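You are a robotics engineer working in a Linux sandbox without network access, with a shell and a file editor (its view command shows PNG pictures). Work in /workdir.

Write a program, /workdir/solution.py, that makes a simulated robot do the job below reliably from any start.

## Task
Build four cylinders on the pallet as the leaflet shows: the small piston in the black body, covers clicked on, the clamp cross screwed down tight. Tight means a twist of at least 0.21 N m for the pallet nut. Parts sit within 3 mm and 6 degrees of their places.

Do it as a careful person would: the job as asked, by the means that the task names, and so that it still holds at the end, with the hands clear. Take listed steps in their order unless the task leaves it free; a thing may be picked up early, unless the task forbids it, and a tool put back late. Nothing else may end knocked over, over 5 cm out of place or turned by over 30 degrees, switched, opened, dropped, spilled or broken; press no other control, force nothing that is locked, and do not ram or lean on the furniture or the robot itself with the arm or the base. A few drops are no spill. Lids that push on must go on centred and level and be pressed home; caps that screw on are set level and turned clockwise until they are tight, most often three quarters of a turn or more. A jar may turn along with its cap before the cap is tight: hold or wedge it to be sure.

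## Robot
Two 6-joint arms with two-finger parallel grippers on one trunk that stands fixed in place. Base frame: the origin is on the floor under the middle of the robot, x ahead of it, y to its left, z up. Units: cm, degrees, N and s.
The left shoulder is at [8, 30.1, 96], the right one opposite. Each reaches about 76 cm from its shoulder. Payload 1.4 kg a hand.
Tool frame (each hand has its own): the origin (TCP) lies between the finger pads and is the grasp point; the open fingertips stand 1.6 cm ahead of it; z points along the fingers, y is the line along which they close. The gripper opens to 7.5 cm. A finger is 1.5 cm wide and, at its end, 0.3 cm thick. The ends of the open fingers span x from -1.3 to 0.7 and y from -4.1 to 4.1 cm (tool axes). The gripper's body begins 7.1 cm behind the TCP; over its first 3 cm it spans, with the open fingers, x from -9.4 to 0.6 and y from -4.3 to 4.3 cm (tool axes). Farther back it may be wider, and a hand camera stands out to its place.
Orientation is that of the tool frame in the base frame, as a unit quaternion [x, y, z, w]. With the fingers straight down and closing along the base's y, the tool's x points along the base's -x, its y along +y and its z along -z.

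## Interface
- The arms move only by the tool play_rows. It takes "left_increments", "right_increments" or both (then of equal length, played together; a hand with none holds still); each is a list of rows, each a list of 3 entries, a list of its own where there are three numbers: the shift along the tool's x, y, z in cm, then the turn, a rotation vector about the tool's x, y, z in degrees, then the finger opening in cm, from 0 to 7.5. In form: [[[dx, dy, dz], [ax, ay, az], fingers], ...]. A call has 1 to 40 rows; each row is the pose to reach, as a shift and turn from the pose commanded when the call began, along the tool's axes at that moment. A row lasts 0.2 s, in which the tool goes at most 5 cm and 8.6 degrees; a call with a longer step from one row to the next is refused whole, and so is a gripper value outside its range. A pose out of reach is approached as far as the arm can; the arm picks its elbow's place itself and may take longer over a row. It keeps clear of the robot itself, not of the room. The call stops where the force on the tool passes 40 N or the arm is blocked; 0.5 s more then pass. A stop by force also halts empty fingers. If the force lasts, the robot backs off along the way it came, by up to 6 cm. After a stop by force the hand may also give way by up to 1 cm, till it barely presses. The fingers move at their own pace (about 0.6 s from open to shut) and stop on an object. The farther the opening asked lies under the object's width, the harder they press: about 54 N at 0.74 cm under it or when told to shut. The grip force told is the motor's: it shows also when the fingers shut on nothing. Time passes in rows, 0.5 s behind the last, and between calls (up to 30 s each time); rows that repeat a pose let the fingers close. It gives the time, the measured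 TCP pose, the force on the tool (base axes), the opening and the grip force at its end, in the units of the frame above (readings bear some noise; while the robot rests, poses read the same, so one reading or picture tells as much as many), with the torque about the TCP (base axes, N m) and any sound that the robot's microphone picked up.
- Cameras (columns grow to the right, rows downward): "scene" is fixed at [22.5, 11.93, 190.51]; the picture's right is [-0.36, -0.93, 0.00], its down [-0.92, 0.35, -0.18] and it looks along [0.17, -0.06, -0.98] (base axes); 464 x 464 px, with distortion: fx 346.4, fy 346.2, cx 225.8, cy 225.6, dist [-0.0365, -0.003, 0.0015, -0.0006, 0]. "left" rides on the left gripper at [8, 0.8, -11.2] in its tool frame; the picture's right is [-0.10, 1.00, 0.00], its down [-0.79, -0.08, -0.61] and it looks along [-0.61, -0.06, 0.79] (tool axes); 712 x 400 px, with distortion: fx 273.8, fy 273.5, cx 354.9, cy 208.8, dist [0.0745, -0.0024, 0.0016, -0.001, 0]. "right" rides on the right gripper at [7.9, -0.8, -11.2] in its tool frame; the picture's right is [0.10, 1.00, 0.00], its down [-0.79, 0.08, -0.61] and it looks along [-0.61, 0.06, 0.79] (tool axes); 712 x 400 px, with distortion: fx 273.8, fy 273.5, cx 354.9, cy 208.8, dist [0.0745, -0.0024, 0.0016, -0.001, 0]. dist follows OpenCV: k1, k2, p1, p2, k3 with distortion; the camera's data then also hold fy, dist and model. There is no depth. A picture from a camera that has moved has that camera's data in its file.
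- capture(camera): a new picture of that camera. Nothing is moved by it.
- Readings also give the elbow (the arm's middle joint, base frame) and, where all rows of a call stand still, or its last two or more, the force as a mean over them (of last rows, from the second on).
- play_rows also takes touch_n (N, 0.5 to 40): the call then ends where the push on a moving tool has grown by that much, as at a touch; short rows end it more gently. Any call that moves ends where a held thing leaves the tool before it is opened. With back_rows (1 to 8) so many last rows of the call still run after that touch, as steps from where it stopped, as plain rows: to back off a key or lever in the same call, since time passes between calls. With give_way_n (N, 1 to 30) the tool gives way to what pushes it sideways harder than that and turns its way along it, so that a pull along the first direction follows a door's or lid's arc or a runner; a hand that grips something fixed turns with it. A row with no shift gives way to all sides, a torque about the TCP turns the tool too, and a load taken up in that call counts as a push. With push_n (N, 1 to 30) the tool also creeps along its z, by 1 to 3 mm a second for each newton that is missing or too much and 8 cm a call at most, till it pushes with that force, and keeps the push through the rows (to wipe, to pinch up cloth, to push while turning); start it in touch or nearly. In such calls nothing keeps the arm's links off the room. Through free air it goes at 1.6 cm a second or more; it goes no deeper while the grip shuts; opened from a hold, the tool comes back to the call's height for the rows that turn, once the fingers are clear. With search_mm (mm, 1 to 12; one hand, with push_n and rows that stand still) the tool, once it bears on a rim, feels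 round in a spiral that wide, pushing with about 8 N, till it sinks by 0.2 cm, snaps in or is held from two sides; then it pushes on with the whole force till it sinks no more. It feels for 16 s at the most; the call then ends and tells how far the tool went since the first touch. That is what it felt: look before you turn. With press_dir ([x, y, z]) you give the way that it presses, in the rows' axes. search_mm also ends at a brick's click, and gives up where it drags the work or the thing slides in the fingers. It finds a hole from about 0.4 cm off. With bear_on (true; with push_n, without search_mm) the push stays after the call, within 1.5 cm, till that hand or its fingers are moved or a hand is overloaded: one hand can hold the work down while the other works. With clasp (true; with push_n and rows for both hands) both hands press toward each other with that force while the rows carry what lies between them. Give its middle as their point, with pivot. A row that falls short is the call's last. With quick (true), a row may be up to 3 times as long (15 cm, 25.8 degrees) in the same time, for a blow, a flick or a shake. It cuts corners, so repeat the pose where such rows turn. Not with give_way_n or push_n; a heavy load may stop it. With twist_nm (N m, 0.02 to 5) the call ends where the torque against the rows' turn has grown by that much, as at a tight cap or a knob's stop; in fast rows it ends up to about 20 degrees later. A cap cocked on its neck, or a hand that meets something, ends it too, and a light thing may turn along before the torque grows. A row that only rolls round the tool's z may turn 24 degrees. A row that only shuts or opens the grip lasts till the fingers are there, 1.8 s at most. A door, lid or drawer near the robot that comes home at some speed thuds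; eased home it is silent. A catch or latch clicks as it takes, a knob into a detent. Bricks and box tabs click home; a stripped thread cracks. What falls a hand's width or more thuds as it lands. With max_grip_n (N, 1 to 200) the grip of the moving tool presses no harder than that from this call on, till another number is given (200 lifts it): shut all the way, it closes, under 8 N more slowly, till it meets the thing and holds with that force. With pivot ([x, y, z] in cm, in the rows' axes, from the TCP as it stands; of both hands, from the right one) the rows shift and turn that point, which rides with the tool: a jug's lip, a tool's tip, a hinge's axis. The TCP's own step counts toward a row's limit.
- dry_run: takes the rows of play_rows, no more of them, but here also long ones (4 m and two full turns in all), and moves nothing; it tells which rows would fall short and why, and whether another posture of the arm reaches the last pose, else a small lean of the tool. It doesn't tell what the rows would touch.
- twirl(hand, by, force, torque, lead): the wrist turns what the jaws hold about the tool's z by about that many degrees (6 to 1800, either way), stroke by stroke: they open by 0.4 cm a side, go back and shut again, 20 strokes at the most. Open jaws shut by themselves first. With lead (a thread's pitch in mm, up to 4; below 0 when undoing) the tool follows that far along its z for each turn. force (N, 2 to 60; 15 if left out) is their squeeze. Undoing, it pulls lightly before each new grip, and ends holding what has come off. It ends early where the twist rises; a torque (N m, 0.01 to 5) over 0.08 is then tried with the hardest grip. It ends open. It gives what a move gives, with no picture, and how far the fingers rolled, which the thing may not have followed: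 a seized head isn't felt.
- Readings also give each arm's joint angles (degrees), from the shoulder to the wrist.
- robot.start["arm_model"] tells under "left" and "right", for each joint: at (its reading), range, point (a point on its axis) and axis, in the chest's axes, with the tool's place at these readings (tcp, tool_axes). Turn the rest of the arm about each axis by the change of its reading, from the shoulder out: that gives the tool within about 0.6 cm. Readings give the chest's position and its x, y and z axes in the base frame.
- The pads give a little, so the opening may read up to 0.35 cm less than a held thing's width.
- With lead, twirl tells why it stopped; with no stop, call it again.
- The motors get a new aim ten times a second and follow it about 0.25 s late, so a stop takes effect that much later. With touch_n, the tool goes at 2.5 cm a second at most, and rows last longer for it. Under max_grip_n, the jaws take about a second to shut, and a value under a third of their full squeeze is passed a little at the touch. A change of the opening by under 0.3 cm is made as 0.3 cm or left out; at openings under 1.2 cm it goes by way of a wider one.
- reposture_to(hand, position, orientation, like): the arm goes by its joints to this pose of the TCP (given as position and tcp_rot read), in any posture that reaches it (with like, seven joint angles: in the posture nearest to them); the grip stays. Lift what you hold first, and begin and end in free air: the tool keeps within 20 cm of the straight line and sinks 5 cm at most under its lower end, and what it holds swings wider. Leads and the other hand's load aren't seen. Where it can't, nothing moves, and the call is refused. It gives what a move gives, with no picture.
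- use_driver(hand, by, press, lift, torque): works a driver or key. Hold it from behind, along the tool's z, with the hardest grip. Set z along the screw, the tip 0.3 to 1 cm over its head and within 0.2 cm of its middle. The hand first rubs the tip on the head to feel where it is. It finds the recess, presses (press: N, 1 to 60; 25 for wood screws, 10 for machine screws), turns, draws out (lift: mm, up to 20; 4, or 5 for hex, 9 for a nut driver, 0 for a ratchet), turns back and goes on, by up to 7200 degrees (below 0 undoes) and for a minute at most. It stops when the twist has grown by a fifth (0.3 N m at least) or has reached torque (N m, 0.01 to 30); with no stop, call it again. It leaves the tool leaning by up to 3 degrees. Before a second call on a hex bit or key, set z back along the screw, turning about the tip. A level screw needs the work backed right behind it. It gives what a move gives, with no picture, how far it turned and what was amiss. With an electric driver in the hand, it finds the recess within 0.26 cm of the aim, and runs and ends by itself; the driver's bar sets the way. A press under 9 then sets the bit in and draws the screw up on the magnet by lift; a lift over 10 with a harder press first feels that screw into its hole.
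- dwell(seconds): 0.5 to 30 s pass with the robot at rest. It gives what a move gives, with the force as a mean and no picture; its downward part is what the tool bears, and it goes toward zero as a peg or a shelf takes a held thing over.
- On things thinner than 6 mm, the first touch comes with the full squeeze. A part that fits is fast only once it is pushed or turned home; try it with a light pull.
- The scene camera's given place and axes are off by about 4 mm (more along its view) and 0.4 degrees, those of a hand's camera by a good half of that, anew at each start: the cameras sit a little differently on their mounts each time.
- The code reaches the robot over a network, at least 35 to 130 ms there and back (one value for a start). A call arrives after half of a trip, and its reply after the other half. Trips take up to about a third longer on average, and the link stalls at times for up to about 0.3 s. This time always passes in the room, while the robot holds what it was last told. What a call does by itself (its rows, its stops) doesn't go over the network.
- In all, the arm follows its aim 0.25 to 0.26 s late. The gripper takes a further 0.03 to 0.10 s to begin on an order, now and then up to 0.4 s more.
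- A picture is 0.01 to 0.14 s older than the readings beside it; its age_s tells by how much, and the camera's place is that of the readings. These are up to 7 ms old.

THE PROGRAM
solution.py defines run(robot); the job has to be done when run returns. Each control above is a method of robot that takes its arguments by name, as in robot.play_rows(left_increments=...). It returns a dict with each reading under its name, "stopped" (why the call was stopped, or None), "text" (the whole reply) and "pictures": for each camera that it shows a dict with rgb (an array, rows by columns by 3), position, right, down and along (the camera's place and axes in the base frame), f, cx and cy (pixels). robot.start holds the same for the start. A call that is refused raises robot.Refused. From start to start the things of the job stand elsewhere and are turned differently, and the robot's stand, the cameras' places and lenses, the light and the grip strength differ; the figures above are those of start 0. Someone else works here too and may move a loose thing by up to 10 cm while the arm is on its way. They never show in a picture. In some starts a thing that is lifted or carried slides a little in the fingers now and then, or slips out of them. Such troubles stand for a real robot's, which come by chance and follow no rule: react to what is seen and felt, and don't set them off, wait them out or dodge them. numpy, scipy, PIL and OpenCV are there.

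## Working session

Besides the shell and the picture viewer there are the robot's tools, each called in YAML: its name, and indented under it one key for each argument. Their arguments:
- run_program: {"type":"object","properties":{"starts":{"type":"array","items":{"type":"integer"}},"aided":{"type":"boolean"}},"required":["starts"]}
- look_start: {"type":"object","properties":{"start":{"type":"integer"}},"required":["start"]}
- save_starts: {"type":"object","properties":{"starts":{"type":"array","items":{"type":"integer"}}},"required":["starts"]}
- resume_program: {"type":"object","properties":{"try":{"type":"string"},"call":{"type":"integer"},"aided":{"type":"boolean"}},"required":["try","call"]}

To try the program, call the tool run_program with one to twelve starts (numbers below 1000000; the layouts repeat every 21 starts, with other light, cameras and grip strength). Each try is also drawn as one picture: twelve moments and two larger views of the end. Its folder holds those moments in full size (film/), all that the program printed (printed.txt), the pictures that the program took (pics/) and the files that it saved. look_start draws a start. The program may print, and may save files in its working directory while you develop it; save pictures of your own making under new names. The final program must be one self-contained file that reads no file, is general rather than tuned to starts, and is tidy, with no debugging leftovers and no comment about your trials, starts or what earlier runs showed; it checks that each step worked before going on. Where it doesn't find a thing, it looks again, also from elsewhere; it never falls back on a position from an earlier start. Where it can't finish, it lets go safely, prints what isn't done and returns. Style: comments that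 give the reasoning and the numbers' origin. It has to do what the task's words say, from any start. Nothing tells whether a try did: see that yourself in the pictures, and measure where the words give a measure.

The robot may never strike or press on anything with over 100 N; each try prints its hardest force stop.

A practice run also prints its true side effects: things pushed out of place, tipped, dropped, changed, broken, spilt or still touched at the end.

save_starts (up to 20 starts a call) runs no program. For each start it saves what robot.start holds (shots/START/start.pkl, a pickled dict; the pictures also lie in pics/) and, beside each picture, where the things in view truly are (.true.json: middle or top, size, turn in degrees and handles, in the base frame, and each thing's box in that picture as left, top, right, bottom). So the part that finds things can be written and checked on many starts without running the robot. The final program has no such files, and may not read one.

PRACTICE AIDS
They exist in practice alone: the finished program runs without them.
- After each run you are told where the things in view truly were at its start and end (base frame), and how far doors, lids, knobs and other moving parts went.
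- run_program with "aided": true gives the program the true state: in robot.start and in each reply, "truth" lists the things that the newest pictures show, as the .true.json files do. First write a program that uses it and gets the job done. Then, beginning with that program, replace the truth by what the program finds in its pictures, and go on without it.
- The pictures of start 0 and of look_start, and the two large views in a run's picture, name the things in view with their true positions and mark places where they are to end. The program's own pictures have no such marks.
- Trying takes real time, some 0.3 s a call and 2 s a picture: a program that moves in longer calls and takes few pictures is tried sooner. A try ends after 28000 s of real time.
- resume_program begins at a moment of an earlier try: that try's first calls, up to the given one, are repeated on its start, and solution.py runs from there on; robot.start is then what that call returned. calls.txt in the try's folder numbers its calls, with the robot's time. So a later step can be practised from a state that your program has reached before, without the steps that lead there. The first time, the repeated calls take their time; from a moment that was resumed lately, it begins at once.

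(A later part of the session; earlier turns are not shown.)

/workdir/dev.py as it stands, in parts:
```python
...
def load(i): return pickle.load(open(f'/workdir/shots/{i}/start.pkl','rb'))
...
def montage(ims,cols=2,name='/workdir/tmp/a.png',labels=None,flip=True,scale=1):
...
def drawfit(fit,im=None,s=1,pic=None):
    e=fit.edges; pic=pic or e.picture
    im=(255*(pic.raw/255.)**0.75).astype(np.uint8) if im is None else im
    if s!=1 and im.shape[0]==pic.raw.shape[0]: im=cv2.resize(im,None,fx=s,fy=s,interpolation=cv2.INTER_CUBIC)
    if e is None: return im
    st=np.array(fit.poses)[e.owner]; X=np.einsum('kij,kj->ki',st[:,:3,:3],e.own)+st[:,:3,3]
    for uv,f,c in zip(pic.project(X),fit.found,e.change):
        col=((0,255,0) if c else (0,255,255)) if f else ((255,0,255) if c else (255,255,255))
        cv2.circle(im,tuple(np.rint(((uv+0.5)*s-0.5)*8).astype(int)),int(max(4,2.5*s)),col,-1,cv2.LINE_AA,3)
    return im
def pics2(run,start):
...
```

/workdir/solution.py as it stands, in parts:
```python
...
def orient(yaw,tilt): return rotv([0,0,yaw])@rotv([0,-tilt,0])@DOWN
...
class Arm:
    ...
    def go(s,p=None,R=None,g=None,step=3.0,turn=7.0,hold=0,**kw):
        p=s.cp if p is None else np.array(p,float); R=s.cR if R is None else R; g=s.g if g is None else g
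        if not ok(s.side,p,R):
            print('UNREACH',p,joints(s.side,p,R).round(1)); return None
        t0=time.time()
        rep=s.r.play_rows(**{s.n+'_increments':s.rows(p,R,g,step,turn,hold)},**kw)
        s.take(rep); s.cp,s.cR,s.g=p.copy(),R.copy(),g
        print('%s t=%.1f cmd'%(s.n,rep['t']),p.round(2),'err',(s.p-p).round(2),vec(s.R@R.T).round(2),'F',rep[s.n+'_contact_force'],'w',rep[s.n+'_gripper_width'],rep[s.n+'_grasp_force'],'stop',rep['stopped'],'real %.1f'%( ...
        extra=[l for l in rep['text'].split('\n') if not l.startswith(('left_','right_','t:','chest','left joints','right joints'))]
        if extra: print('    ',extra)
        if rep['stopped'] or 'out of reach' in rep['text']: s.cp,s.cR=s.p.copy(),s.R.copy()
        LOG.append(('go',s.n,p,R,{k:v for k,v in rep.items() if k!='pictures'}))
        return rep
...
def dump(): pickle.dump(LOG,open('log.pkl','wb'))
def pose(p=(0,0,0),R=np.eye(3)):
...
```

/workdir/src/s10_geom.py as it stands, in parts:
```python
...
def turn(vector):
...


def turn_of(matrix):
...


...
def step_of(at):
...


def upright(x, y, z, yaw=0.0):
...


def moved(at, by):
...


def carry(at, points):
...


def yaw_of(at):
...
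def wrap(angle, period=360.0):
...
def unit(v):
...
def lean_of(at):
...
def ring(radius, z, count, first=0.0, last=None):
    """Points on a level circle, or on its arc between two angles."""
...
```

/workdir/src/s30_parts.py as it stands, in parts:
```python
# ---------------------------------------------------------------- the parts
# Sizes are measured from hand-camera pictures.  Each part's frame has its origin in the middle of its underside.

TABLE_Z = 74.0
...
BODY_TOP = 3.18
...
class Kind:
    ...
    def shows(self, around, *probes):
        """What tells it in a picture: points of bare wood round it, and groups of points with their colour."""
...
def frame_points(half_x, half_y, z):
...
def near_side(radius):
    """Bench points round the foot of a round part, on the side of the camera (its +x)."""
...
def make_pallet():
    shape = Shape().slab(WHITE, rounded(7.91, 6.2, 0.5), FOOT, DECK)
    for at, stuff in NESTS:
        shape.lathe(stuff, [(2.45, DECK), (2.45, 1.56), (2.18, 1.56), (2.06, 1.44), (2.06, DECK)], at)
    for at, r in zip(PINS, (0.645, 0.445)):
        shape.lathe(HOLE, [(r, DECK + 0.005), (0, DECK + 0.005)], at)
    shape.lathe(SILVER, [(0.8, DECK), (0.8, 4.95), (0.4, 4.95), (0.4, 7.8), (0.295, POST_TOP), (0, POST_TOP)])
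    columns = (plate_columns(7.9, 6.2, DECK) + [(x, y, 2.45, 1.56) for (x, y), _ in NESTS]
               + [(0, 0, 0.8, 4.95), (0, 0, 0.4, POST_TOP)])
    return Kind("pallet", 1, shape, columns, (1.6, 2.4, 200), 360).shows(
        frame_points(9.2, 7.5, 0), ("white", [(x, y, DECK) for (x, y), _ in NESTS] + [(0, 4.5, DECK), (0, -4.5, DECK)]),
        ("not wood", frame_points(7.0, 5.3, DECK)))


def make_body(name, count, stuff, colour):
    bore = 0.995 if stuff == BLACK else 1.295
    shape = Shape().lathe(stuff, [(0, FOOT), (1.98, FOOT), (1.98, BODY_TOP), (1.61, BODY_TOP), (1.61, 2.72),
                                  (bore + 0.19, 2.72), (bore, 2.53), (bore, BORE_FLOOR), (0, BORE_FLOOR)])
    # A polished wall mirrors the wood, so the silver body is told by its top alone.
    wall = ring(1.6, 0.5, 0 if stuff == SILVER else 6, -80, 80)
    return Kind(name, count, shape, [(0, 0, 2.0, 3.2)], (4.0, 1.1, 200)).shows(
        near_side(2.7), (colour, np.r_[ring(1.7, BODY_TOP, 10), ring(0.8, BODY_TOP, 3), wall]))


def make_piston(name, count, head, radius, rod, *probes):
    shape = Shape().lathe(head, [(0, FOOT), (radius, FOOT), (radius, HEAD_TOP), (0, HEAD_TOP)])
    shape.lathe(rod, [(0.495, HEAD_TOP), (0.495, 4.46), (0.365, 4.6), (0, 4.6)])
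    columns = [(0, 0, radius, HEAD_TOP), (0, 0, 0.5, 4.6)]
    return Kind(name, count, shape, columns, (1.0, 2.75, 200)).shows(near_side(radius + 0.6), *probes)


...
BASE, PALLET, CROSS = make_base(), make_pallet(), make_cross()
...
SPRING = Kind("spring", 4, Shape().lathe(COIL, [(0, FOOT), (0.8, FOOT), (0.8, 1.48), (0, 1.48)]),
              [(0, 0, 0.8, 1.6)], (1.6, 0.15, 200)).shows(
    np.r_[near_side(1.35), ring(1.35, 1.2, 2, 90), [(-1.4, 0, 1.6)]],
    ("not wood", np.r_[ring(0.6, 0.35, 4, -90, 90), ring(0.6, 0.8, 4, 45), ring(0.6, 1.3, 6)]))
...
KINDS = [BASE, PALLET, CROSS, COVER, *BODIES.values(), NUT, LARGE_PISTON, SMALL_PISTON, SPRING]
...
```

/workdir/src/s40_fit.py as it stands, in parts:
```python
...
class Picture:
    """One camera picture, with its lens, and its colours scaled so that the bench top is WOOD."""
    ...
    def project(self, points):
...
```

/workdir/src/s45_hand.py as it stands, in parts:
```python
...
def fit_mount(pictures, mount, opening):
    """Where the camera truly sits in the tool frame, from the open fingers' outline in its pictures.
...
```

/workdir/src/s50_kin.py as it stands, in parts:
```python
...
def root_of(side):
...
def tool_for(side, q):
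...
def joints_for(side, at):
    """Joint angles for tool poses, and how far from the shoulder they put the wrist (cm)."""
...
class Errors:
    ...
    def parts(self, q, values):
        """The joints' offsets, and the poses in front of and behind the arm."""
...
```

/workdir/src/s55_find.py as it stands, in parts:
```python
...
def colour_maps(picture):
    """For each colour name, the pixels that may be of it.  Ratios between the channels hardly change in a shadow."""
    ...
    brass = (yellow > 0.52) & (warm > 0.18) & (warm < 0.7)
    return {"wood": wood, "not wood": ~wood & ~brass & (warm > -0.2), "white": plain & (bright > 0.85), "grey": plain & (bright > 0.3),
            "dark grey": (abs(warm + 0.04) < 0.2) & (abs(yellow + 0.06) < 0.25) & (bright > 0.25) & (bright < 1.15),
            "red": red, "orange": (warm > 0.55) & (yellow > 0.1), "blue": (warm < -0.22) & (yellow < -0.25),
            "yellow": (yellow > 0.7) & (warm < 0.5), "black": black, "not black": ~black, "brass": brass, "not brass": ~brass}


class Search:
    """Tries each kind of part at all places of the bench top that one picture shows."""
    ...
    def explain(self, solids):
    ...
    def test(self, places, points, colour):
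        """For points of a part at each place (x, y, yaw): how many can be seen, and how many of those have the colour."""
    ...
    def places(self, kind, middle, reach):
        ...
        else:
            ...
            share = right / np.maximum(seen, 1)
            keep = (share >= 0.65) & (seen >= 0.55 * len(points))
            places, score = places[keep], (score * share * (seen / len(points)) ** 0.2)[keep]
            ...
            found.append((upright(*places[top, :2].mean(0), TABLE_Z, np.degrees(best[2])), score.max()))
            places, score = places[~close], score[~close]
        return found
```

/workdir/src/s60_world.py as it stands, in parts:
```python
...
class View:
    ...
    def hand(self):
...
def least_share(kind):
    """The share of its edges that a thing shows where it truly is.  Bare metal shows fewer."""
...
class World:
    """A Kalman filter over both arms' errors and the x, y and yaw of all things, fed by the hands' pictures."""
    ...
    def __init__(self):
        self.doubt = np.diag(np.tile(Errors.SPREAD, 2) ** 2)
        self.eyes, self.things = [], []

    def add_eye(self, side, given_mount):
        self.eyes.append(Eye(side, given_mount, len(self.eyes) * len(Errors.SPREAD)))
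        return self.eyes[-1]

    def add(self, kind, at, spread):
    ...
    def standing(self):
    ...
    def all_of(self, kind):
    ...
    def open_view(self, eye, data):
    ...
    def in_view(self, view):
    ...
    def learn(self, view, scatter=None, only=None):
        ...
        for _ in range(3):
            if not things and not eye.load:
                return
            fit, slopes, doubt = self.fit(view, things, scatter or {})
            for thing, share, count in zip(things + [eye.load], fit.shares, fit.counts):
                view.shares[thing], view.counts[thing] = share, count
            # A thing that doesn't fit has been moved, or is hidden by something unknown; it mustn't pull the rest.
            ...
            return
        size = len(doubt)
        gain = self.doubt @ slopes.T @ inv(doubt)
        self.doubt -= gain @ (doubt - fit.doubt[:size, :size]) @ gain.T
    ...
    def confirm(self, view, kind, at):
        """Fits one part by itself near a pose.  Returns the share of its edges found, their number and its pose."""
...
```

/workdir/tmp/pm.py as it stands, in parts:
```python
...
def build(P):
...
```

View /workdir/runs/007_start1/film.png

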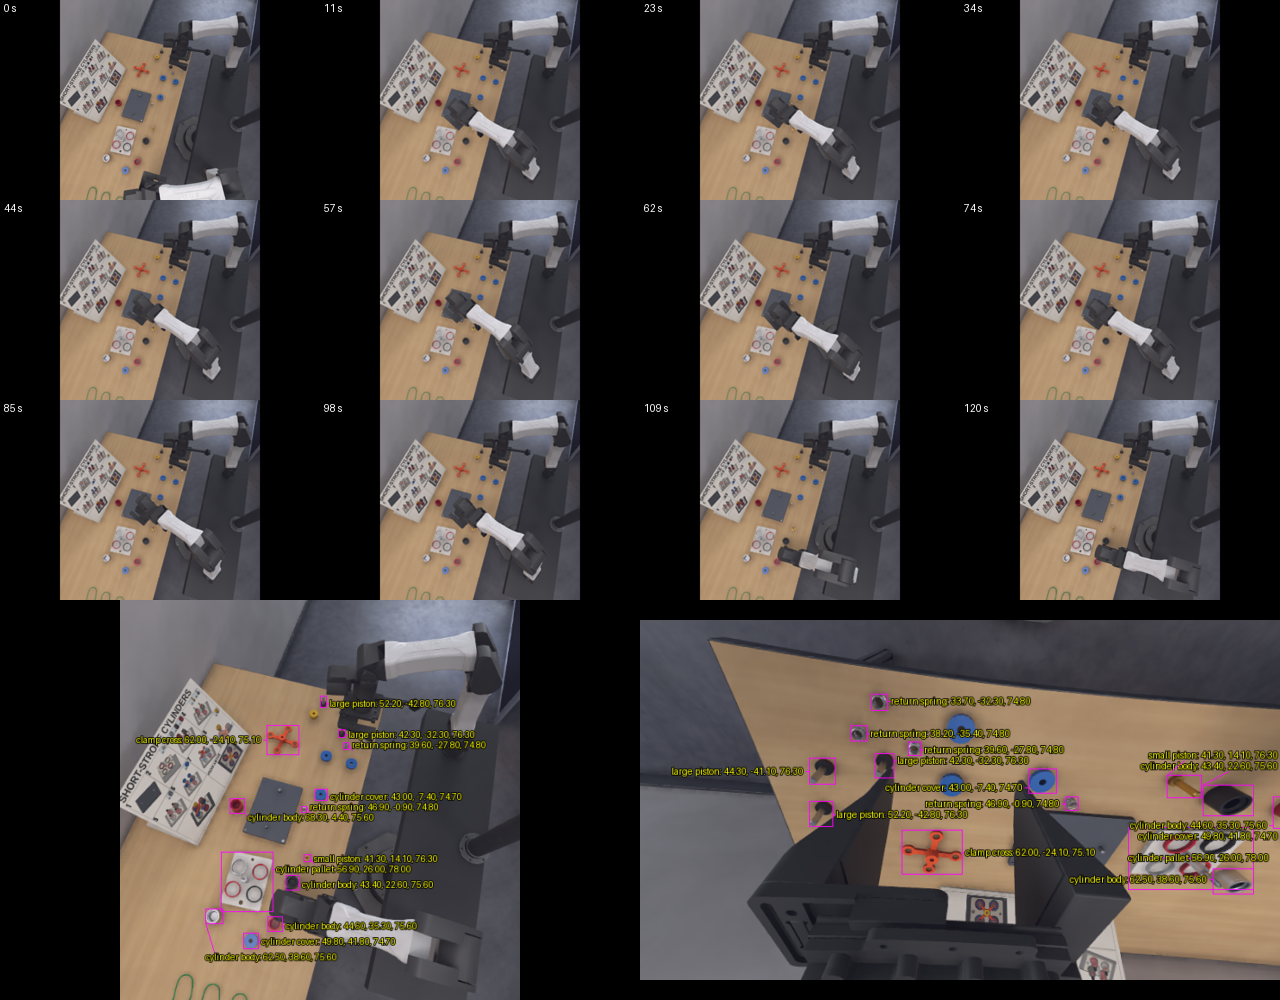

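```bash
cd /workdir; python - <<'E'
s=open('src/s30_parts.py').read()
s=s.replace('''        near_side(2.7), (colour, np.r_[ring(1.7, BODY_TOP, 10), ring(0.8, BODY_TOP, 3), wall]))''','''        near_side(2.7), (colour, np.r_[ring(1.7, BODY_TOP, 10), ring(0.8, BODY_TOP, 3), wall]),
        ("not " + colour, np.r_[ring(2.7, BODY_TOP, 2, 90), ring(2.7, 2.0, 2, 90)]))''')
s=s.replace("(1.6, 2.4, 200)","(1.6, 2.2, 200)").replace("(1.0, 2.75, 200)","(1.0, 2.9, 200)")
open('src/s30_parts.py','w').write(s)
s=open('src/s55_find.py').read()
s=s.replace('''    return {"wood": wood, "not wood": ~wood & ~brass & (warm > -0.2), "white": plain & (bright > 0.85), "grey": plain & (bright > 0.3),
''','''    maps = {"wood": wood, "white": plain & (bright > 0.85), "grey": plain & (bright > 0.3),
''').replace('''"black": black, "not black": ~black, "brass": brass, "not brass": ~brass}''','''"black": black, "brass": brass}
    maps.update({"not " + name: ~pixels for name, pixels in maps.items()})
    maps["not wood"] &= ~brass & (warm > -0.2)
    return maps''')
s=s.replace("keep = (share >= 0.65) & (seen >= 0.55 * len(points))","keep = (share >= (0.75 if colour == \"wood\" and not kind.period else 0.65)) & (seen >= 0.5 * len(points))")
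s=s.replace('''            places, score = places[~close], score[~close]
        return found
''','''            places, score = places[~close], score[~close]
        return found

    def wood_at(self, spots):
        """Which of these places (x, y) show bare wood."""
        return self.test(np.c_[spots, np.zeros(len(spots))], np.zeros((1, 3)), "wood")[1] > 0
''')
open('src/s55_find.py','w').write(s)
s=open('src/s60_world.py').read()
s=s.replace('''        self.eyes, self.things = [], []
''','''        self.eyes, self.things = [], []
        # The middles of 1 cm cells over all that the arms reach, and which of them have been seen as bare wood.
        self.cells = np.stack(np.meshgrid(np.arange(15.0, 90), np.arange(-70.0, 80), indexing="ij"), -1)
        self.bare = np.zeros(self.cells.shape[:2], bool)
''')
s=s.replace('''        size = len(doubt)
''','''        for thing in view.shares:
            if thing and thing is not eye.load and view.counts[thing] >= 4:
                thing.sightings += view.shows(thing)
                thing.misses = 0 if view.shows(thing) or thing.placed else thing.misses + 1
        size = len(doubt)
''')
s=s.replace('''            if not things and not eye.load:
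                return
''','''            if not things and not eye.load:
                for thing in view.shares:
                    thing.misses += not thing.placed
                return
''')
s+='''
    def discover(self, view, kinds, middle=(52, 5), reach=62):
        """Adds the parts of these kinds that the view shows and that aren't known yet, and drops those that are gone."""
        camera = view.camera()
        to_camera = inv(camera)
        known = [(t.kind.shape, to_camera @ t.at) for t in self.in_view(view) if not t.misses] + view.hand()
        if view.eye.load:
            known.append((view.eye.load.kind.shape, inv(view.eye.mount) @ view.eye.hold))
        search = Search(view.picture, camera, known)
        for thing in [t for t in self.standing() if t.misses]:
            if search.wood_at(carry(thing.at, ring(0.6 * thing.kind.columns[0, 2], 0, 6))[:, :2]).all():
                self.things.remove(thing)
        new = []
        for kind in kinds:
            for at, score in search.places(kind, middle, reach):
                if score < (0.85 if kind is SPRING else 0.6):
                    continue
                share, count, at = self.confirm(view, kind, at)
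                if share < least_share(kind) + 0.2 or count < (6 if kind is SPRING else 12):
                    continue
                # It is one of the missing ones, if it stands where that stood or there would be too many otherwise.
                lost = sorted((t for t in self.all_of(kind) if t.misses), key=lambda t: norm(t.at[:2, 3] - at[:2, 3]))
                if lost and (norm(lost[0].at[:2, 3] - at[:2, 3]) < 2 * kind.radius or len(self.all_of(kind)) >= kind.count):
                    self.things.remove(lost[0])
                if all(norm(t.at[:2, 3] - at[:2, 3]) > max(t.kind.width, kind.width) / 2 + 0.5 for t in self.standing() if not t.misses):
                    new.append(self.add(kind, pose((*at[:2, 3], TABLE_Z), at[:3, :3]), 2.0 if kind is BASE else 0.4))
                    search.explain([(kind.shape, to_camera @ at)])
        near = norm(self.cells - camera[:2, 3], axis=-1) < 3.1 * (camera[2, 3] - TABLE_Z)
        self.bare[near] |= search.wood_at(self.cells[near])
        return new


'''
open('src/s60_world.py','w').write(s)
E
cat > src/s65_room.py <<'E'
# ---------------------------------------------------------------- room for the hand

# The robot's beam, on which both arms stand: its front face and its top.
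BEAM_X, BEAM_TOP = 16.0, 90.0
# The point of the pads that a part's axis runs through; for any tilt that axis leaves the pads by their lowest corner.
PAD = np.array([0.1, 0.0, 0.7])
FINGER_TIP = 1.5


def hand_points(opening, mount):
    """Points on the hand's skin (tool frame), each with the room that it needs under it."""
    points = []
    levels = np.array(FINGER_LEVELS)[::-1]
    for z in np.r_[np.arange(1.4, -2, -0.6), np.arange(-2.6, -7.3, -0.9)]:
        far, inner, outer = [np.interp(z, levels[:, 0], levels[:, k]) for k in (1, 2, 3)]
        for x in np.linspace(FINGER_NEAR, far, int((FINGER_NEAR - far) / 1.1) + 2):
            points += [(x, side * (opening / 2 + y), z, 0.02 + 0.1 * (1.4 - z)) for side in (1, -1) for y in (inner, outer + 0.1)]
    points += [(x, y, -6.2, 0.8) for x in (0.8, -3, -6, -9.4) for y in np.linspace(-4.4, 4.4, 9)]
    points += [(x - 4.4, y, z, 1.0) for z in (-10, -14, -18) for x, y, _ in ring(5.0, 0, 10)]
    camera = mount[:3, 3]
    points += [(*(share * camera + (1 - share) * np.array([0, 0, -11.0])), 1.5) for share in np.linspace(0.1, 0.9, 6)]
    # The camera's housing lies behind its lens.
    housing = camera - 1.0 * mount[:3, 2]
    points += [(*(housing + 1.8 * unit(np.array(way, float))), 0.7) for way in itertools.product((-1, 0, 1), repeat=3) if any(way)]
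    return np.array(points)


def load_points(kind, hold):
    """The same for the underside of a part in the fingers."""
    points = np.concatenate([ring(r, 0, 8) + [x, y, 0] for x, y, r, _ in kind.columns[::1 + len(kind.columns) // 40]])
    if kind is PALLET:
        points = np.r_[points[::4], frame_points(7.9, 6.2, 0)]
    return np.c_[carry(hold, points), np.zeros(len(points))]


def columns_of(thing):
    return np.c_[carry(thing.at, thing.kind.columns * [1, 1, 0, 1] @ np.eye(4)[:, [0, 1, 3]]), thing.kind.columns[:, 2]]


class Room:
    """For each height, the level distance from every place to the nearest thing that rises above it."""

    CELL, CORNER, SIZE = 0.2, np.array([0.0, -75.0]), (480, 780)

    def __init__(self, columns):
        columns = np.array(columns)
        tops = np.ceil(columns[:, 2] * 5 - 0.3) / 5
        self.tops = np.r_[np.unique(tops), BEAM_TOP]
        free = np.ones(self.SIZE, np.uint8)
        free[:int(BEAM_X / self.CELL)] = 0
        self.distance = np.full((len(self.tops) + 1,) + self.SIZE, 30.0, np.float32)
        for k, top in list(enumerate(self.tops))[::-1]:
            for x, y, _, r in columns[tops == top]:
                middle = np.rint(([x, y] - self.CORNER) / self.CELL * 16).astype(int)[::-1]
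                cv2.circle(free, tuple(middle.tolist()), int((r / self.CELL - 0.3) * 16), 0, -1, shift=4)
            self.distance[k] = cv2.distanceTransform(free, cv2.DIST_L2, 5) * self.CELL

    def clearance(self, poses, points, extra=0.0):
        """For each pose, the least level distance of the points to things that come within their room plus extra."""
        spots = np.einsum("...ij,pj->...pi", poses[..., :3, :3], points[:, :3]) + poses[..., None, :3, 3]
        height = spots[..., 2] - points[:, 3] - extra
        i, j = np.moveaxis(np.rint((spots[..., :2] - self.CORNER) / self.CELL).astype(int).clip(0, np.array(self.SIZE) - 1), -1, 0)
        return (self.distance[np.searchsorted(self.tops, height), i, j] * (height > TABLE_Z)).min(-1)


E
cat > src/s70_arm.py <<'E'
# ---------------------------------------------------------------- moving an arm


class Trouble(Exception):
    """A step didn't work out; the text says how."""


class Dropped(Trouble):
    pass


# The joints' stiffness (N m per radian), from pressing the fingertips on the bench.
STIFFNESS = np.array([80.0, 80.0, 80.0, 10.0, 10.0, 10.0])


def between(a, b, share):
    return pose(a[:3, 3] + share * (b - a)[:3, 3], a[:3, :3] @ turn(share * turn_of(inv(a) @ b)))


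def rows_needed(a, b, length, angle=8.2):
    return int(max(1, np.ceil(norm((b - a)[:3, 3]) / length), np.ceil(norm(turn_of(inv(a) @ b)) / angle)))


def line(a, b, length, angle=8.2):
    count = rows_needed(a, b, length, angle)
    return [between(a, b, (k + 1) / count) for k in range(count)]


class Arm:
    """One arm.  Poses are true ones unless they are called readings; the aim is the reading last commanded."""

    def __init__(self, robot, world, name):
        self.robot, self.world, self.name, self.side = robot, world, name, 1 if name == "left" else -1
        self.take(robot.start)
        self.aim, self.opening, self.trim, self.squeeze = self.reading, 7.5, np.zeros(6), 200
        self.eye = world.add_eye(self.side, inv(self.reading) @ Picture(robot.start["pictures"][name]).read)
        self.errors = self.eye.errors

    def take(self, reply):
        def read(what):
            return np.array(reply[f"{self.name}_{what}"], float)

        self.reading = pose(read("position"), Rotation.from_quat(read("tcp_rot")).as_matrix())
        self.force, self.torque, self.width = read("contact_force"), read("wrist_torque"), float(read("gripper_width"))
        self.text = reply["text"]

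    def tool(self):
        return self.errors.true(self.reading)

    def strain(self, poses):
        """For tool poses: the wrist's distance from the shoulder, and how far the joints are from their stops."""
        offsets, front, back = self.errors.parts(joints_for(self.side, self.reading)[0], self.errors.values)
        q, stretch = joints_for(self.side, inv(front) @ poses @ inv(back))
        q = q - offsets
        return stretch, np.minimum(q - [-100, -80, 0, -88, 2, -118], [100, 100, 170, 88, 178, 118] - q).min(-1)

    def reading_for(self, at):
        reading = self.errors.read(at)
        if reading is None:
            raise Trouble(f"the {self.name} arm doesn't reach {at[:3, 3].round()}")
        return reading

    def play(self, readings, opening=None, **options):
        """Commands one reading per row.  Returns why the arm stopped early, or None."""
        self.opening = self.opening if opening is None else float(np.clip(opening, 0, 7.5))
        for first in range(0, len(readings), 40):
            steps = [step_of(inv(self.aim) @ at) for at in readings[first:first + 40]]
            rows = [[step[:3].tolist(), step[3:].tolist(), self.opening] for step in steps]
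            try:
                reply = self.robot.play_rows(**{self.name + "_increments": rows}, **options)
            except self.robot.Refused as refusal:
                raise Trouble(f"a move was refused: {refusal}")
            self.take(reply)
            self.aim, self.eye.opening = readings[first + len(rows) - 1], self.width
            stopped = reply["stopped"] or ("out of reach" in self.text and "out of reach")
            if stopped:
                self.aim, self.trim = self.reading, np.zeros(6)
            if self.eye.load and self.opening == 0 and self.width < self.eye.load.kind.width - 0.6:
                raise Dropped(f"the {self.eye.load.kind.name} left the fingers")
            if stopped:
                return stopped
        return None

    def grip(self, opening, **options):
        self.play([self.aim], opening, **options)

    def trimmed(self, reading):
        return pose(reading[:3, 3] + self.trim[:3], turn(self.trim[3:]) @ reading[:3, :3])

    def go(self, at, length=1.0, learn=(1, 1, 1), opening=None, **options):
        """A straight, short move.  Friction holds each joint some 0.3 degrees off its command; what that leaves over
        (along the axes in learn) is added to the next commands."""
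        reading = self.reading_for(at)
        stopped = self.play(line(self.aim, self.trimmed(reading), length, 6.0), opening, **options)
        if not stopped:
            self.learn(reading, learn)
        return stopped

    def learn(self, reading, axes=(1, 1, 1)):
        left_over = turn_of(reading @ inv(self.reading))
        self.trim[:3] = np.clip(self.trim[:3] + (reading - self.reading)[:3, 3] * axes, -1.2, 1.2)
        self.trim[3:] = np.clip(self.trim[3:] + 0.7 * left_over * (abs(left_over) > 0.3) * all(axes), -2.5, 2.5)

    def settle(self, at, level, height, tries=4, length=0.6):
        """Goes there, and again till the tool is within level of the place and within height of its height."""
        for _ in range(tries):
            miss = (self.tool() - at)[:3, 3]
            if norm(miss[:2]) < level and abs(miss[2]) < height and norm(turn_of(inv(at) @ self.tool())) < 0.8:
                break
            if self.go(at, length):
                raise Trouble(f"the {self.name} hand met something")

    def pushing(self, reading, force):
        """The command that makes the soft joints press straight down with this force (N) while the tool is held here."""
        q = joints_for(self.side, reading)[0]
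        sinking = [(tool_for(self.side, q) - tool_for(self.side, q + 0.1 * e))[2, 3] / 100 / np.radians(0.1) for e in np.eye(6)]
        return tool_for(self.side, q + np.degrees(force * np.array(sinking) / STIFFNESS))

    def within_reach(self, at):
        """The pose, drawn toward the shoulder if need be."""
        while self.strain(at)[0] > 51.1:
            at = moved(at, 0.3 * unit((root_of(self.side) - at[:3, 3]) * [1, 1, 0]))
        return at

    def travel(self, goal, room, opening=None, end_slowly=True):
        """Straight up, across by the joints as low as the things allow, and straight down to the goal."""
        start = self.tool()
        points = hand_points(max(self.width, opening or 0), self.eye.mount)
        if self.eye.load:
            points = np.r_[points, load_points(self.eye.load.kind, self.eye.hold)]
        lowest = max(min(start[2, 3], 88.0), min(goal[2, 3], 88.0))
        for height in np.arange(lowest, 104, 1.0):
            ends = [self.within_reach(moved(at, UP * max(0, height - at[2, 3]))) for at in (start, goal)]
            q0, q1 = [joints_for(self.side, self.reading_for(at))[0] for at in ends]
            across = np.array([tool_for(self.side, q0 + share * (q1 - q0)) for share in np.linspace(0, 1, 31)])
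            true = np.array([self.errors.true(across[0]) @ inv(across[0]), self.errors.true(across[-1]) @ inv(across[-1])])
            path = [between(*true, share) @ at for share, at in zip(np.linspace(0, 1, 31), across)]
            # On the move the tool strays from its command by up to a centimetre.
            if room.clearance(np.array(path), points, 1.2).min() > 1.5:
                break
        else:
            raise Trouble("there is no free way for the hand")
        # Rows are at most 5 cm and 8.6 degrees long; the first and the last are shorter, to start and end gently.
        pace = np.cumsum([0] + [max(norm((b - a)[:3, 3]) / (3.6 if self.eye.load else 4.5), norm(turn_of(inv(a) @ b)) / 7.8)
                                for a, b in zip(across[:-1], across[1:])])
        marks = np.r_[0.4, np.linspace(0.4, pace[-1] - 0.4, int(pace[-1] + 0.2) + 1)[1:], pace[-1]] if pace[-1] > 1 else pace[-1:]
        last = self.reading_for(goal)
        up = line(self.aim, across[0], 2.0) if ends[0][2, 3] > start[2, 3] + 0.3 else []
        over = [tool_for(self.side, q0 + share * (q1 - q0)) for share in np.interp(marks, pace, np.linspace(0, 1, 31))]
        down = line(across[-1], last, 1.6 if end_slowly else 3.0) if ends[1][2, 3] > goal[2, 3] + 0.05 else []
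        stations = [self.aim] + up + over + down
        rows = [at for a, b in zip(stations[:-1], stations[1:]) for at in line(a, b, 4.9, 8.5)]
        self.trim = np.zeros(6)
        stopped = self.play(rows + rows[-1:], opening)
        if stopped:
            raise Trouble(f"the {self.name} hand was stopped on its way: {stopped}")
        self.learn(last)

    def picture(self):
        return self.robot.capture(camera=self.name)["pictures"][self.name]

    def look(self, scatter=None, only=None):
        view = self.world.open_view(self.eye, self.picture())
        self.world.learn(view, scatter, only)
        return view


E
cat > src/s75_plan.py <<'E'
# ---------------------------------------------------------------- planning the grips
# Straight down, the arms reach only 49 cm, so most grips are tilted.  A part stays upright only if it is put down
# with the tilt that it was taken with.  Where no tilt suits both ends, it is put down in between and taken anew.

TILTS = np.arange(0.0, 61, 5)
YAWS = np.arange(-180.0, 180, 5)
GRIP_AXES = np.array([[orient(yaw, tilt) for yaw in YAWS] for tilt in TILTS])
# One more putting down and taking up costs as much as a grip with no room to spare.
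HOP_COST = 6.0


def grip_pose(kind, place, axes):
    """The tool's poses, for the given axes, that hold a part standing at place."""
    out = np.zeros(axes.shape[:-2] + (4, 4))
    out[..., :3, :3], out[..., 3, 3] = axes, 1
    out[..., :2, 3] = place[:2] - (axes @ PAD)[..., :2]
    out[..., 2, 3] = place[2] + kind.finger_height - (axes @ [FINGER_NEAR, 0, FINGER_TIP])[..., 2]
    return out


class Hop:
    """One carrying of a part: the arm, the tool's axes where it takes and where it leaves it, and its pose there."""

    def __init__(self, cost, arm, take, leave, goal, last):
        self.cost, self.arm, self.take, self.leave, self.goal, self.last = cost, arm, take, leave, goal, last


def grip_costs(arm, kind, place, room, opening, rise):
    """What each tilt and yaw costs at one place, from which the hand also has to rise; infinite where it can't be."""
    poses = grip_pose(kind, place, GRIP_AXES)
    stretch, spare = arm.strain(poses)
    above = arm.strain(poses + pose(UP * rise) - np.eye(4))[0]
    can = (stretch < 50.7) & (above < 51.2) & (spare > 5)
    gap = np.zeros(can.shape)
    gap[can] = room.clearance(poses[can], hand_points(opening, arm.eye.mount))
    out = place - root_of(arm.side)
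    askew = wrap(YAWS - np.degrees(np.arctan2(out[1], out[0])))
    cost = (((TILTS[:, None] - 22) / 25) ** 2 + (askew / 70) ** 2 + (np.maximum(stretch - 48, 0) / 2) ** 2
            + (np.maximum(1.5 - gap, 0) / 0.5) ** 2 + (np.maximum(15 - spare, 0) / 10) ** 2)
    return np.where(can & (gap > 0.3), cost, np.inf)


def join(take, leave):
    """For each turn of the part (in steps of YAWS from 0): the cost of the best pair of grips, its tilt and first yaw."""
    count = len(YAWS)
    later = (np.arange(count)[:, None] + np.arange(count)) % count
    both = (take[:, None, :] + leave[:, later]).transpose(1, 0, 2).reshape(count, -1)
    return both.min(1), *np.unravel_index(both.argmin(1), take.shape)


class Planner:
    def __init__(self, world, arms):
        self.world, self.arms = world, arms

    def room(self, without=(), axis=None):
        """The room between the standing things.  What stands on the given axis belongs between the fingers."""
        columns = np.concatenate([columns_of(t) for t in self.world.standing() if t not in without])
        return Room(columns if axis is None else columns[norm(columns[:, :2] - axis[:2], axis=1) > 0.4])

    def spots(self, thing, room):
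        """A few free places on the bench near the arms, each with the turns (as in join) at which the thing fits."""
        world, kind = self.world, thing.kind
        # What the thing covers now is bench too.
        covered = [norm(world.cells - c[:2], axis=-1) < c[3] + 2.0 for c in columns_of(thing)]
        bare = cv2.morphologyEx((world.bare | np.any(covered, 0)).astype(np.uint8), cv2.MORPH_CLOSE, np.ones((3, 3)))
        inside = cv2.distanceTransform(np.pad(bare, 1), cv2.DIST_L2, 5)[1:-1, 1:-1]
        places = world.cells[inside > (6.5 if kind is PALLET else kind.radius + 1.5)]
        points = load_points(kind, np.eye(4)) + [0, 0, 0.05, 0]
        yaws = yaw_of(thing.at) + YAWS + 180 if kind.period else np.zeros(1)
        # The nearer the middle between the arms, the more grips there are; the pallet mostly needs room to turn.
        liked = np.array([44.0, 30.0] if kind is PALLET else [38.0, np.clip(thing.at[1, 3], -8, 8)])
        places = places[np.argsort(norm(places - liked, axis=1))]
        found = []
        while len(places) and len(found) < 6:
            poses = np.array([upright(*places[0], TABLE_Z, yaw) for yaw in yaws])
            cells = np.rint(np.array([carry(at, points[:, :3])[:, :2] for at in poses]) - world.cells[0, 0]).astype(int)
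            cells = cells.clip(0, np.array(bare.shape) - 1)
            fits = (room.clearance(poses, points) > (1.0 if kind.period else 2.2)) & bare[cells[..., 0], cells[..., 1]].all(1)
            if fits.any():
                found.append((poses[0, :3, 3], np.broadcast_to(fits, YAWS.shape)))
            places = places[norm(places - places[0], axis=1) > (5.0 if fits.any() else 1.5)]
        return found

    def plan(self, thing, goal, rise, relay=True):
        """The first hop of the cheapest way to bring the thing to its goal pose, or None."""
        kind, count = thing.kind, len(YAWS)
        turns = np.arange(count) * 360.0 / count
        needed = yaw_of(goal) - yaw_of(thing.at)
        right_turn = abs(wrap(turns - needed, kind.period)) <= 180 / count if kind.period else np.ones(count, bool)
        here, there = self.room(axis=thing.at[:3, 3]), self.room([thing], goal[:3, 3])
        takes = {arm: grip_costs(arm, kind, thing.at[:3, 3], here, kind.width + TAKE_GAP, 4.5) for arm in self.arms}
        leaves = {arm: grip_costs(arm, kind, goal[:3, 3], there, kind.width + LEAVE_GAP, rise) for arm in self.arms}

        def first_hop(leave, rest, place, last):
            hops = []
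            for arm in self.arms:
                cost, tilt, yaw = join(takes[arm], leave[arm])
                k = (cost + rest).argmin()
                turned = turns[k] + (wrap(needed - turns[k], kind.period) if last and kind.period else 0)
                hops.append(Hop((cost + rest)[k], arm, GRIP_AXES[tilt[k], yaw[k]], turn(UP * turned) @ GRIP_AXES[tilt[k], yaw[k]],
                                upright(*place, yaw_of(thing.at) + turned), last))
            return hops

        hops = first_hop(leaves, np.where(right_turn, 0, np.inf), goal[:3, 3], True)
        if relay and min(hop.cost for hop in hops) > HOP_COST + 2:
            room = self.room([thing])
            spots = self.spots(thing, room)
            grips = [{arm: grip_costs(arm, kind, place, room, kind.width + TAKE_GAP, 4.5) for arm in self.arms} for place, _ in spots]
            later = (np.arange(count)[:, None] + np.arange(count)) % count

            def onward(a, b, rest):
                """The cost from each turn at a, by one hop to b, where rest is the cost from each turn on."""
                return (np.min([join(a[arm], b[arm])[0] for arm in self.arms], 0) + rest[later]).min(1)

            rests = [np.where(fits, HOP_COST + onward(a, leaves, np.where(right_turn, 0, np.inf)), np.inf) for a, (_, fits) in zip(grips, spots)]
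            for _ in range(2 if kind.period else 1):
                rests = [np.where(fits, np.min([rest] + [HOP_COST + onward(a, b, r) for b, r in zip(grips, rests)], 0), np.inf)
                         for a, (_, fits), rest in zip(grips, spots, rests)]
            for (place, _), grip, rest in zip(spots, grips, rests):
                hops += first_hop(grip, rest, place, False)
        best = min(hops, key=lambda hop: hop.cost)
        return best if np.isfinite(best.cost) else None


# How much wider than a part the fingers stand when they come down on it, and when they let it go.
TAKE_GAP, LEAVE_GAP = 1.8, 1.0


E
cat > dev_tail.py <<'E'


# ================================================================ development harness (not part of the final program)
import pickle as _pickle, time as _time, traceback as _tb, os as _os, sys as _sys
np.set_printoptions(suppress=True, linewidth=200, precision=2)
cv2.setNumThreads(1)
class _Rec:
    def __init__(s, robot):
        s.r, s.start, s.Refused, s.n, s.t = robot, robot.start, robot.Refused, 0, 0.0
        s.f = open('rec.pkl', 'wb'); s.put('start', {}, robot.start)
    def put(s, name, kw, rep):
        out = dict(rep)
        out['pictures'] = {c: {**p, 'rgb': cv2.imencode('.png', p['rgb'], [cv2.IMWRITE_PNG_COMPRESSION, 1])[1]} for c, p in rep.get('pictures', {}).items()}
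        _pickle.dump((name, kw, out), s.f); s.f.flush()
    def __getattr__(s, name):
        def call(**kw):
            s.n += 1
            try: rep = getattr(s.r, name)(**kw)
            except s.Refused as e:
                s.put(name, kw, {'refused': str(e)}); raise
            s.t = rep.get('t', s.t); s.put(name, kw, rep); return rep
        return call
_R = [None]; _LOG = [None]
def note(*a):
    print('[%d %.0f]' % (_R[0].n, _R[0].t), *a, file=_LOG[0] or _sys.stdout, flush=True)
_play = Arm.play
def _p(self, readings, opening=None, **o):
    try: r = _play(self, readings, opening, **o); return r
    finally:
        extra = [l for l in self.text.split('\n') if not l.startswith(('left_', 'right_', 't:', 'chest', 'left joints', 'right joints'))]
        note('   ', self.name[0], len(readings), 'rows', (self.tool()[:3, 3]), 'lag', (self.aim - self.reading)[:3, 3], 'F', self.force, 'T', self.torque, 'w', self.width, o or '', extra or '')
Arm.play = _p
_learn = World.learn
def _l(self, view, scatter=None, only=None):
    before = view.camera() @ inv(view.eye.mount); _learn(self, view, scatter, only); after = view.camera() @ inv(view.eye.mount)
    note('    look', 'shift', (after - before)[:3, 3], turn_of(after @ inv(before)), ' '.join('%s%s:%.2f/%d' % ('*' if t is view.eye.load else '', t.kind.name.replace(' ', '')[:6], view.shares[t], view.counts[t]) for t in view.shares if t and view.counts[t] >= 3))
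    im = (255 * (view.picture.raw / 255.) ** 0.75).astype(np.uint8); f = getattr(view, 'fit', None)
    im = cv2.resize(im, None, fx=2, fy=2, interpolation=cv2.INTER_CUBIC)
    if f is not None and f.edges is not None:
        e = f.edges; st = np.array(f.poses)[e.owner]; X = np.einsum('kij,kj->ki', st[:, :3, :3], e.own) + st[:, :3, 3]
        for uv, ok in zip(view.picture.project(X), f.found):
            cv2.circle(im, tuple(np.rint(((uv + 0.5) * 2 - 0.5) * 8).astype(int).tolist()), 6, (0, 255, 0) if ok else (255, 0, 255), -1, cv2.LINE_AA, 3)
    _os.makedirs('look', exist_ok=True); cv2.imwrite('look/%04d.jpg' % _R[0].n, im[::-1, ::-1, ::-1], [cv2.IMWRITE_JPEG_QUALITY, 85])
World.learn = _l
_run = run
def run(robot):
    _R[0] = robot if hasattr(robot, 'replay') else _Rec(robot)
    _LOG[0] = open('log.txt', 'w'); t0 = _time.time()
    try: _run(_R[0])
    except Exception: note(_tb.format_exc()); print(_tb.format_exc()[-600:])
    print('real %.0f cpu %.0f' % (_time.time() - t0, _time.process_time()))
E
cat > build.sh <<'E'
#!/bin/bash
# build.sh [extra file]: the development build; "final": without the harness
cd /workdir
if [ "$1" = final ]; then cat src/s*.py | grep -v '^ *note(' > solution.py; else cat src/s*.py $1 dev_tail.py > solution.py; fi
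python -m py_compile solution.py && wc -l solution.py
E
chmod +x build.sh
cat >> dev.py <<'E'
class Replay:
    replay=True
    class Refused(Exception): pass
    class End(BaseException): pass
    def __init__(s,folder,upto=10**9):
        s.f=open(folder+'/rec.pkl','rb'); s.n=0; s.t=0; s.upto=upto; s.start=s.next()[2]
    def next(s):
        try: name,kw,rep=pickle.load(s.f)
        except EOFError: raise s.End()
        for p in rep.get('pictures',{}).values(): p['rgb']=cv2.imdecode(p['rgb'],1)
        return name,kw,rep
    def __getattr__(s,name):
        def call(**kw):
            s.n+=1
            if s.n>s.upto: raise s.End()
            n,k,rep=s.next()
            if n!=name: print('replay diverges at',s.n,name,n); raise s.End()
            if 'refused' in rep: raise s.Refused(rep['refused'])
            s.t=rep.get('t',s.t); return rep
        return call
def records(folder):
    r=Replay(folder); out=[('start',{},r.start)]
    try:
        while 1: out.append(r.next())
    except r.End: return out
def looks(folder,ns,cols=2,crop=None,scale=.5,name='/workdir/tmp/a.png'):
    ims=[cv2.imread('%s/look/%04d.jpg'%(folder,n))[:,:,::-1] for n in ns]
    if crop: ims=[i[crop[0]:crop[1],crop[2]:crop[3]] for i in ims]
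    montage([cv2.resize(i,None,fx=scale,fy=scale,interpolation=cv2.INTER_AREA if scale<1 else cv2.INTER_CUBIC) for i in ims],cols,name,ns,flip=False)
E
cat > src/s80_job.py <<'E'
# ---------------------------------------------------------------- the job


def note(*words):
    pass


class Seat:
    """Where a part belongs: over a point of another thing.  Heights are those of its underside in that thing's frame:
    at home, and where it first meets something on the way down."""

    def __init__(self, kind, parent, spot, home, entry):
        self.kind, self.parent, self.spot, self.home, self.entry = kind, parent, spot, home, entry

    def at(self, height=None):
        return self.parent.at @ pose((*self.spot, self.home if height is None else height))


class Job:
    # Where each hand looks from: the bearing (outward) and distance from its arm's root, the height, the yaw off that
    # bearing and the tilt.  The first views show the base plate, and the postures differ enough to tell the errors.
    OUTLOOKS = ((-25, 47, 92, -25, 15), (-38, 41, 95, 0, 5), (-48, 32, 95, 25, -8), (-12, 27, 95, 0, -12),
                (22, 33, 95, 10, 0), (3, 45, 95, 0, 12))
    PARK = (25, 30, 97, 0, 0)

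    def __init__(self, robot):
        self.world = World()
        self.arms = [Arm(robot, self.world, name) for name in ("left", "right")]
        self.planner = Planner(self.world, self.arms)
        self.parked = set()

    @staticmethod
    def outlook(arm, bearing, distance, height, yaw, tilt):
        place = root_of(arm.side) * [1, 1, 0] + turn(UP * arm.side * bearing)[:, 0] * distance + UP * height
        return pose(place, orient(arm.side * (bearing + yaw), tilt))

    def park(self, arm):
        if arm not in self.parked:
            arm.travel(self.outlook(arm, *self.PARK), self.planner.room())
            self.parked.add(arm)

    def travel(self, arm, goal, opening=None):
        """Only one arm works at a time; the other waits at its own side."""
        self.park(self.arms[arm is self.arms[0]])
        self.parked.discard(arm)
        arm.travel(goal, self.planner.room(), opening)

    def survey(self):
        """Finds each camera's place on its hand, the base plate, the arms' errors and the parts."""
        world = self.world
        for arm in self.arms:
            pictures = []
            for outlook in self.OUTLOOKS:
                rows = line(arm.aim, self.outlook(arm, *outlook), 4.6)
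                arm.play(rows + rows[-1:])
                pictures.append(arm.picture())
            arm.play(line(arm.aim, self.outlook(arm, *self.PARK), 4.6))
            self.parked.add(arm)
            arm.eye.mount, share = fit_mount([Picture(data) for data in pictures], arm.eye.given_mount, arm.width)
            note("mount", step_of(arm.eye.given_mount @ inv(arm.eye.mount)), share)
            for data in pictures:
                view = world.open_view(arm.eye, data)
                if not world.all_of(BASE):
                    world.discover(view, [BASE])
                if world.all_of(BASE):
                    world.all_of(BASE)[0].placed = True
                    world.learn(view)
                    new = world.discover(view, KINDS[1:])
                    note("new", [(t.kind.name, t.at[:2, 3]) for t in new])
        note("errors", [arm.errors.values[:21] for arm in self.arms])
        note("counts", [(k.name, len(world.all_of(k))) for k in KINDS if len(world.all_of(k)) != k.count])


def run(robot):
    Job(robot).survey()
E
cat > tmp/x1.py <<'E'
def run(robot):
    job=Job(robot); job.survey(); W=job.world; L,R=job.arms
    T=robot.start['truth']
    print([(k.name, len(W.all_of(k))) for k in KINDS if len(W.all_of(k)) != k.count])
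    _pickle.dump([(t.kind.name,t.at,t.misses,t.sightings) for t in W.things],open('things.pkl','wb'))
    _pickle.dump(W.bare,open('bare.pkl','wb'))
    base=W.all_of(BASE)[0]
    # finger tip depth on the base plate
    for arm,tilt in ((L,30),(R,40)):
        p=base.at[:3,3]+[-4.5,3*arm.side,0]; d=p-root_of(arm.side); ax=orient(np.degrees(np.arctan2(d[1],d[0])),tilt)
        job.travel(arm,pose(p+[0,0,9],ax),0); arm.look(); arm.go(pose(p+[0,0,4],ax),1.5); arm.look()
        arm.go(pose(p+[0,0,3.2],ax)); 
        for h in (2.9,2.7,2.5,2.3,2.0,1.7):
            arm.go(pose(p+[0,0,h],ax),learn=(1,1,0))
        t=arm.tool(); print('tip',arm.name,tilt,'tcp over plate %.2f'%(t[2,3]-75),'tip z if corner x=.72: %.2f'%((t[2,3]-75+.72*t[2,0])/-t[2,2]),arm.force)
        arm.look(); t=arm.tool(); print('   after look %.2f'%((t[2,3]-75+.72*t[2,0])/-t[2,2]))
        arm.go(pose(p+[0,0,10],ax),2)
    job.park(R)
    if _os.getcwd().endswith('start17'):
        # the hand from outside
        L.travel(pose((40,14,90),orient(0,20)),job.planner.room(),4.0)
        for p,yaw,tilt in (((32,-8,96),90,45),((40,-8,96),105,45)):
            R.play(line(R.aim,pose(p,orient(yaw,tilt)),4.5)); R.picture()
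        R.play(line(R.aim,job.outlook(R,*job.PARK),4.5))
        # the beam
        for x in (30,27,24,21,18):
          for tilt in (0,30):
            for y,yaw in ((30,0),(5,-50)):
              to=pose((x,y,76.5),orient(yaw,tilt)); s0=step_of(inv(L.aim)@moved(to,[10,0,0])); s=step_of(inv(L.aim)@to)
              r=robot.dry_run(left_increments=[[s0[:3].tolist(),s0[3:].tolist(),4.],[s[:3].tolist(),s[3:].tolist(),4.]]); note(x,y,tilt,'cam',carry(to,L.eye.mount[:3,3]),r['text'][:300])
E
./build.sh tmp/x1.py; cat > tmp/fake.py <<'E'
import sys,os; sys.path.insert(0,'/workdir')
from dev import *
os.makedirs('/workdir/tmp/fake',exist_ok=True); os.chdir('/workdir/tmp/fake')
ns={}; exec(open('/workdir/solution.py').read(),ns)
st=int(sys.argv[1]); P,L=pics2(6,st)
class F:
    replay=True; n=0; t=0; Refused=KeyError; start=L[0][1]; k={'left':0,'right':0}
    def play_rows(s,**kw): s.n+=1; return {**s.start,'stopped':None}
    def capture(s,camera):
        s.n+=1; i=(1,0,2,3,4,5)[s.k[camera]]; s.k[camera]+=1; return {'pictures':{camera:P[camera[0]+str(i)]}}
r=F(); ns['_R'][0]=r; ns['_LOG'][0]=open('log.txt','w'); job=ns['Job'](r); job.survey(); globals().update(ns)
import time
W=job.world; base=W.all_of(BASE)[0]; print(base.at[:2,3],yaw_of(base.at),[(k.name, len(W.all_of(k))) for k in KINDS if len(W.all_of(k)) != k.count],[(t.kind.name,t.misses) for t in W.things if t.misses])
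for t in W.things[1:]:
    t0=time.time(); h=job.planner.plan(t,base.at@pose((0,0,1) if t.kind.period else (3.4,3.4,3)),5)
    print(t.kind.name,t.at[:2,3],h and ('%.1f'%h.cost,h.arm.name,'tilt %.0f'%lean_of(-h.take),'yaw %.0f %.0f'%(wrap(yaw_of(h.take)+180),wrap(yaw_of(h.leave)+180)),h.last,h.goal[:2,3]),'%.2f'%(time.time()-t0))
E
python tmp/fake.py 5; grep -v rows tmp/fake/log.txt | grep -v look | cut -c1-300 | tail -22
```

```text
1500 solution.py
[56.19  7.07] -88.82458187310712 [] []
clamp cross [ 64.   -15.08] ('1.2', 'right', 'tilt 40', 'yaw 35 29', True, array([56.19,  7.07])) 0.09
cover [34.79 -4.08] ('0.5', 'left', 'tilt 30', 'yaw -50 -25', True, array([59.66,  3.74])) 0.14
cover [40.68  2.59] ('0.7', 'left', 'tilt 30', 'yaw -70 -25', True, array([59.66,  3.74])) 0.14
red body [42.59  8.78] ('0.5', 'left', 'tilt 35', 'yaw -35 -25', True, array([59.66,  3.74])) 0.12
large piston [ 37.06 -20.17] ('0.5', 'left', 'tilt 35', 'yaw -60 -25', True, array([59.66,  3.74])) 0.12
pallet [62.02 30.43] ('0.1', 'left', 'tilt 25', 'yaw -10 -7', True, array([56.19,  7.07])) 0.09
nut [ 44.16 -12.12] ('0.5', 'left', 'tilt 35', 'yaw -50 -25', True, array([59.66,  3.74])) 0.12
spring [ 51.99 -11.37] ('0.6', 'left', 'tilt 35', 'yaw -40 -25', True, array([59.66,  3.74])) 0.11
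cover [42.53 18.71] ('0.5', 'left', 'tilt 30', 'yaw -15 -25', True, array([59.66,  3.74])) 0.12
cover [34.16 20.99] ('0.5', 'left', 'tilt 30', 'yaw -20 -25', True, array([59.66,  3.74])) 0.12
silver body [47.84 31.38] ('0.5', 'left', 'tilt 35', 'yaw 0 -25', True, array([59.66,  3.74])) 0.11
spring [36.86 16.3 ] ('0.5', 'left', 'tilt 30', 'yaw -25 -25', True, array([59.66,  3.74])) 0.12
red body [41.47 49.6 ] ('0.5', 'left', 'tilt 35', 'yaw 30 -25', True, array([59.66,  3.74])) 0.11
black body [42.99 41.57] ('0.5', 'left', 'tilt 35', 'yaw 15 -25', True, array([59.66,  3.74])) 0.11
large piston [ 80.85 -22.43] None 0.47
large piston [ 49.68 -32.08] ('1.7', 'right', 'tilt 45', 'yaw -5 30', True, array([59.66,  3.74])) 0.12
small piston [ 42.14 -34.05] ('1.7', 'right', 'tilt 45', 'yaw -5 30', True, array([59.66,  3.74])) 0.12
spring [ 60.06 -29.83] ('1.6', 'right', 'tilt 40', 'yaw 0 30', True, array([59.66,  3.74])) 0.10
spring [ 50.12 -38.21] ('1.6', 'right', 'tilt 40', 'yaw -10 30', True, array([59.66,  3.74])) 0.14
[13 0] mount [-0.23 -0.46 -0.34 -0.02  0.28 -0.03] 0.9732142857142857
[13 0] new [('clamp cross', array([ 64.24, -14.72])), ('cover', array([34.94, -4.33])), ('cover', array([40.67,  2.38])), ('red body', array([42.45,  8.58])), ('large piston', array([ 37.49, -20.29]))]
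[13 0] new [('pallet', array([61.88, 30.6 ])), ('nut', array([ 44.34, -12.2 ])), ('spring', array([ 51.65, -11.57]))]
[13 0] new [('cover', array([42.46, 18.69])), ('cover', array([34.1 , 20.92])), ('silver body', array([47.97, 31.24])), ('spring', array([36.95, 16.22]))]
[13 0] new [('red body', array([41.32, 49.7 ])), ('black body', array([42.85, 41.63]))]
[13 0] new []
[13 0] new []
[26 0] mount [ 0.07 -0.04  0.21  0.11  0.15  0.13] 0.9642857142857143
[26 0] new [('large piston', array([ 80.62, -22.31]))]
[26 0] new []
[26 0] new [('large piston', array([ 49.63, -32.1 ])), ('small piston', array([ 42.28, -34.23])), ('spring', array([ 59.91, -29.83])), ('spring', array([ 50.27, -38.27]))]
[26 0] new []
[26 0] new []
[26 0] new []
[26 0] errors [array([-1.08,  0.63, -0.74,  2.82,  1.12, -3.15,  0.04, -1.41, -0.71, -0.07, -1.16,  0.15, -0.13, -0.04, -0.23,  0.19, -0.19,  0.06,  0.43,  0.38,  0.57]), array([ 1.7 ,  0.19, -0.5 , -0.7 ,  3.49, -0.14,  0.04, -0.61, -0.46,  0.32, -1.04,  0.29, -0.01,  0.07, -0.13, -0.04,  0.1 , -0.
[26 0] counts []
```

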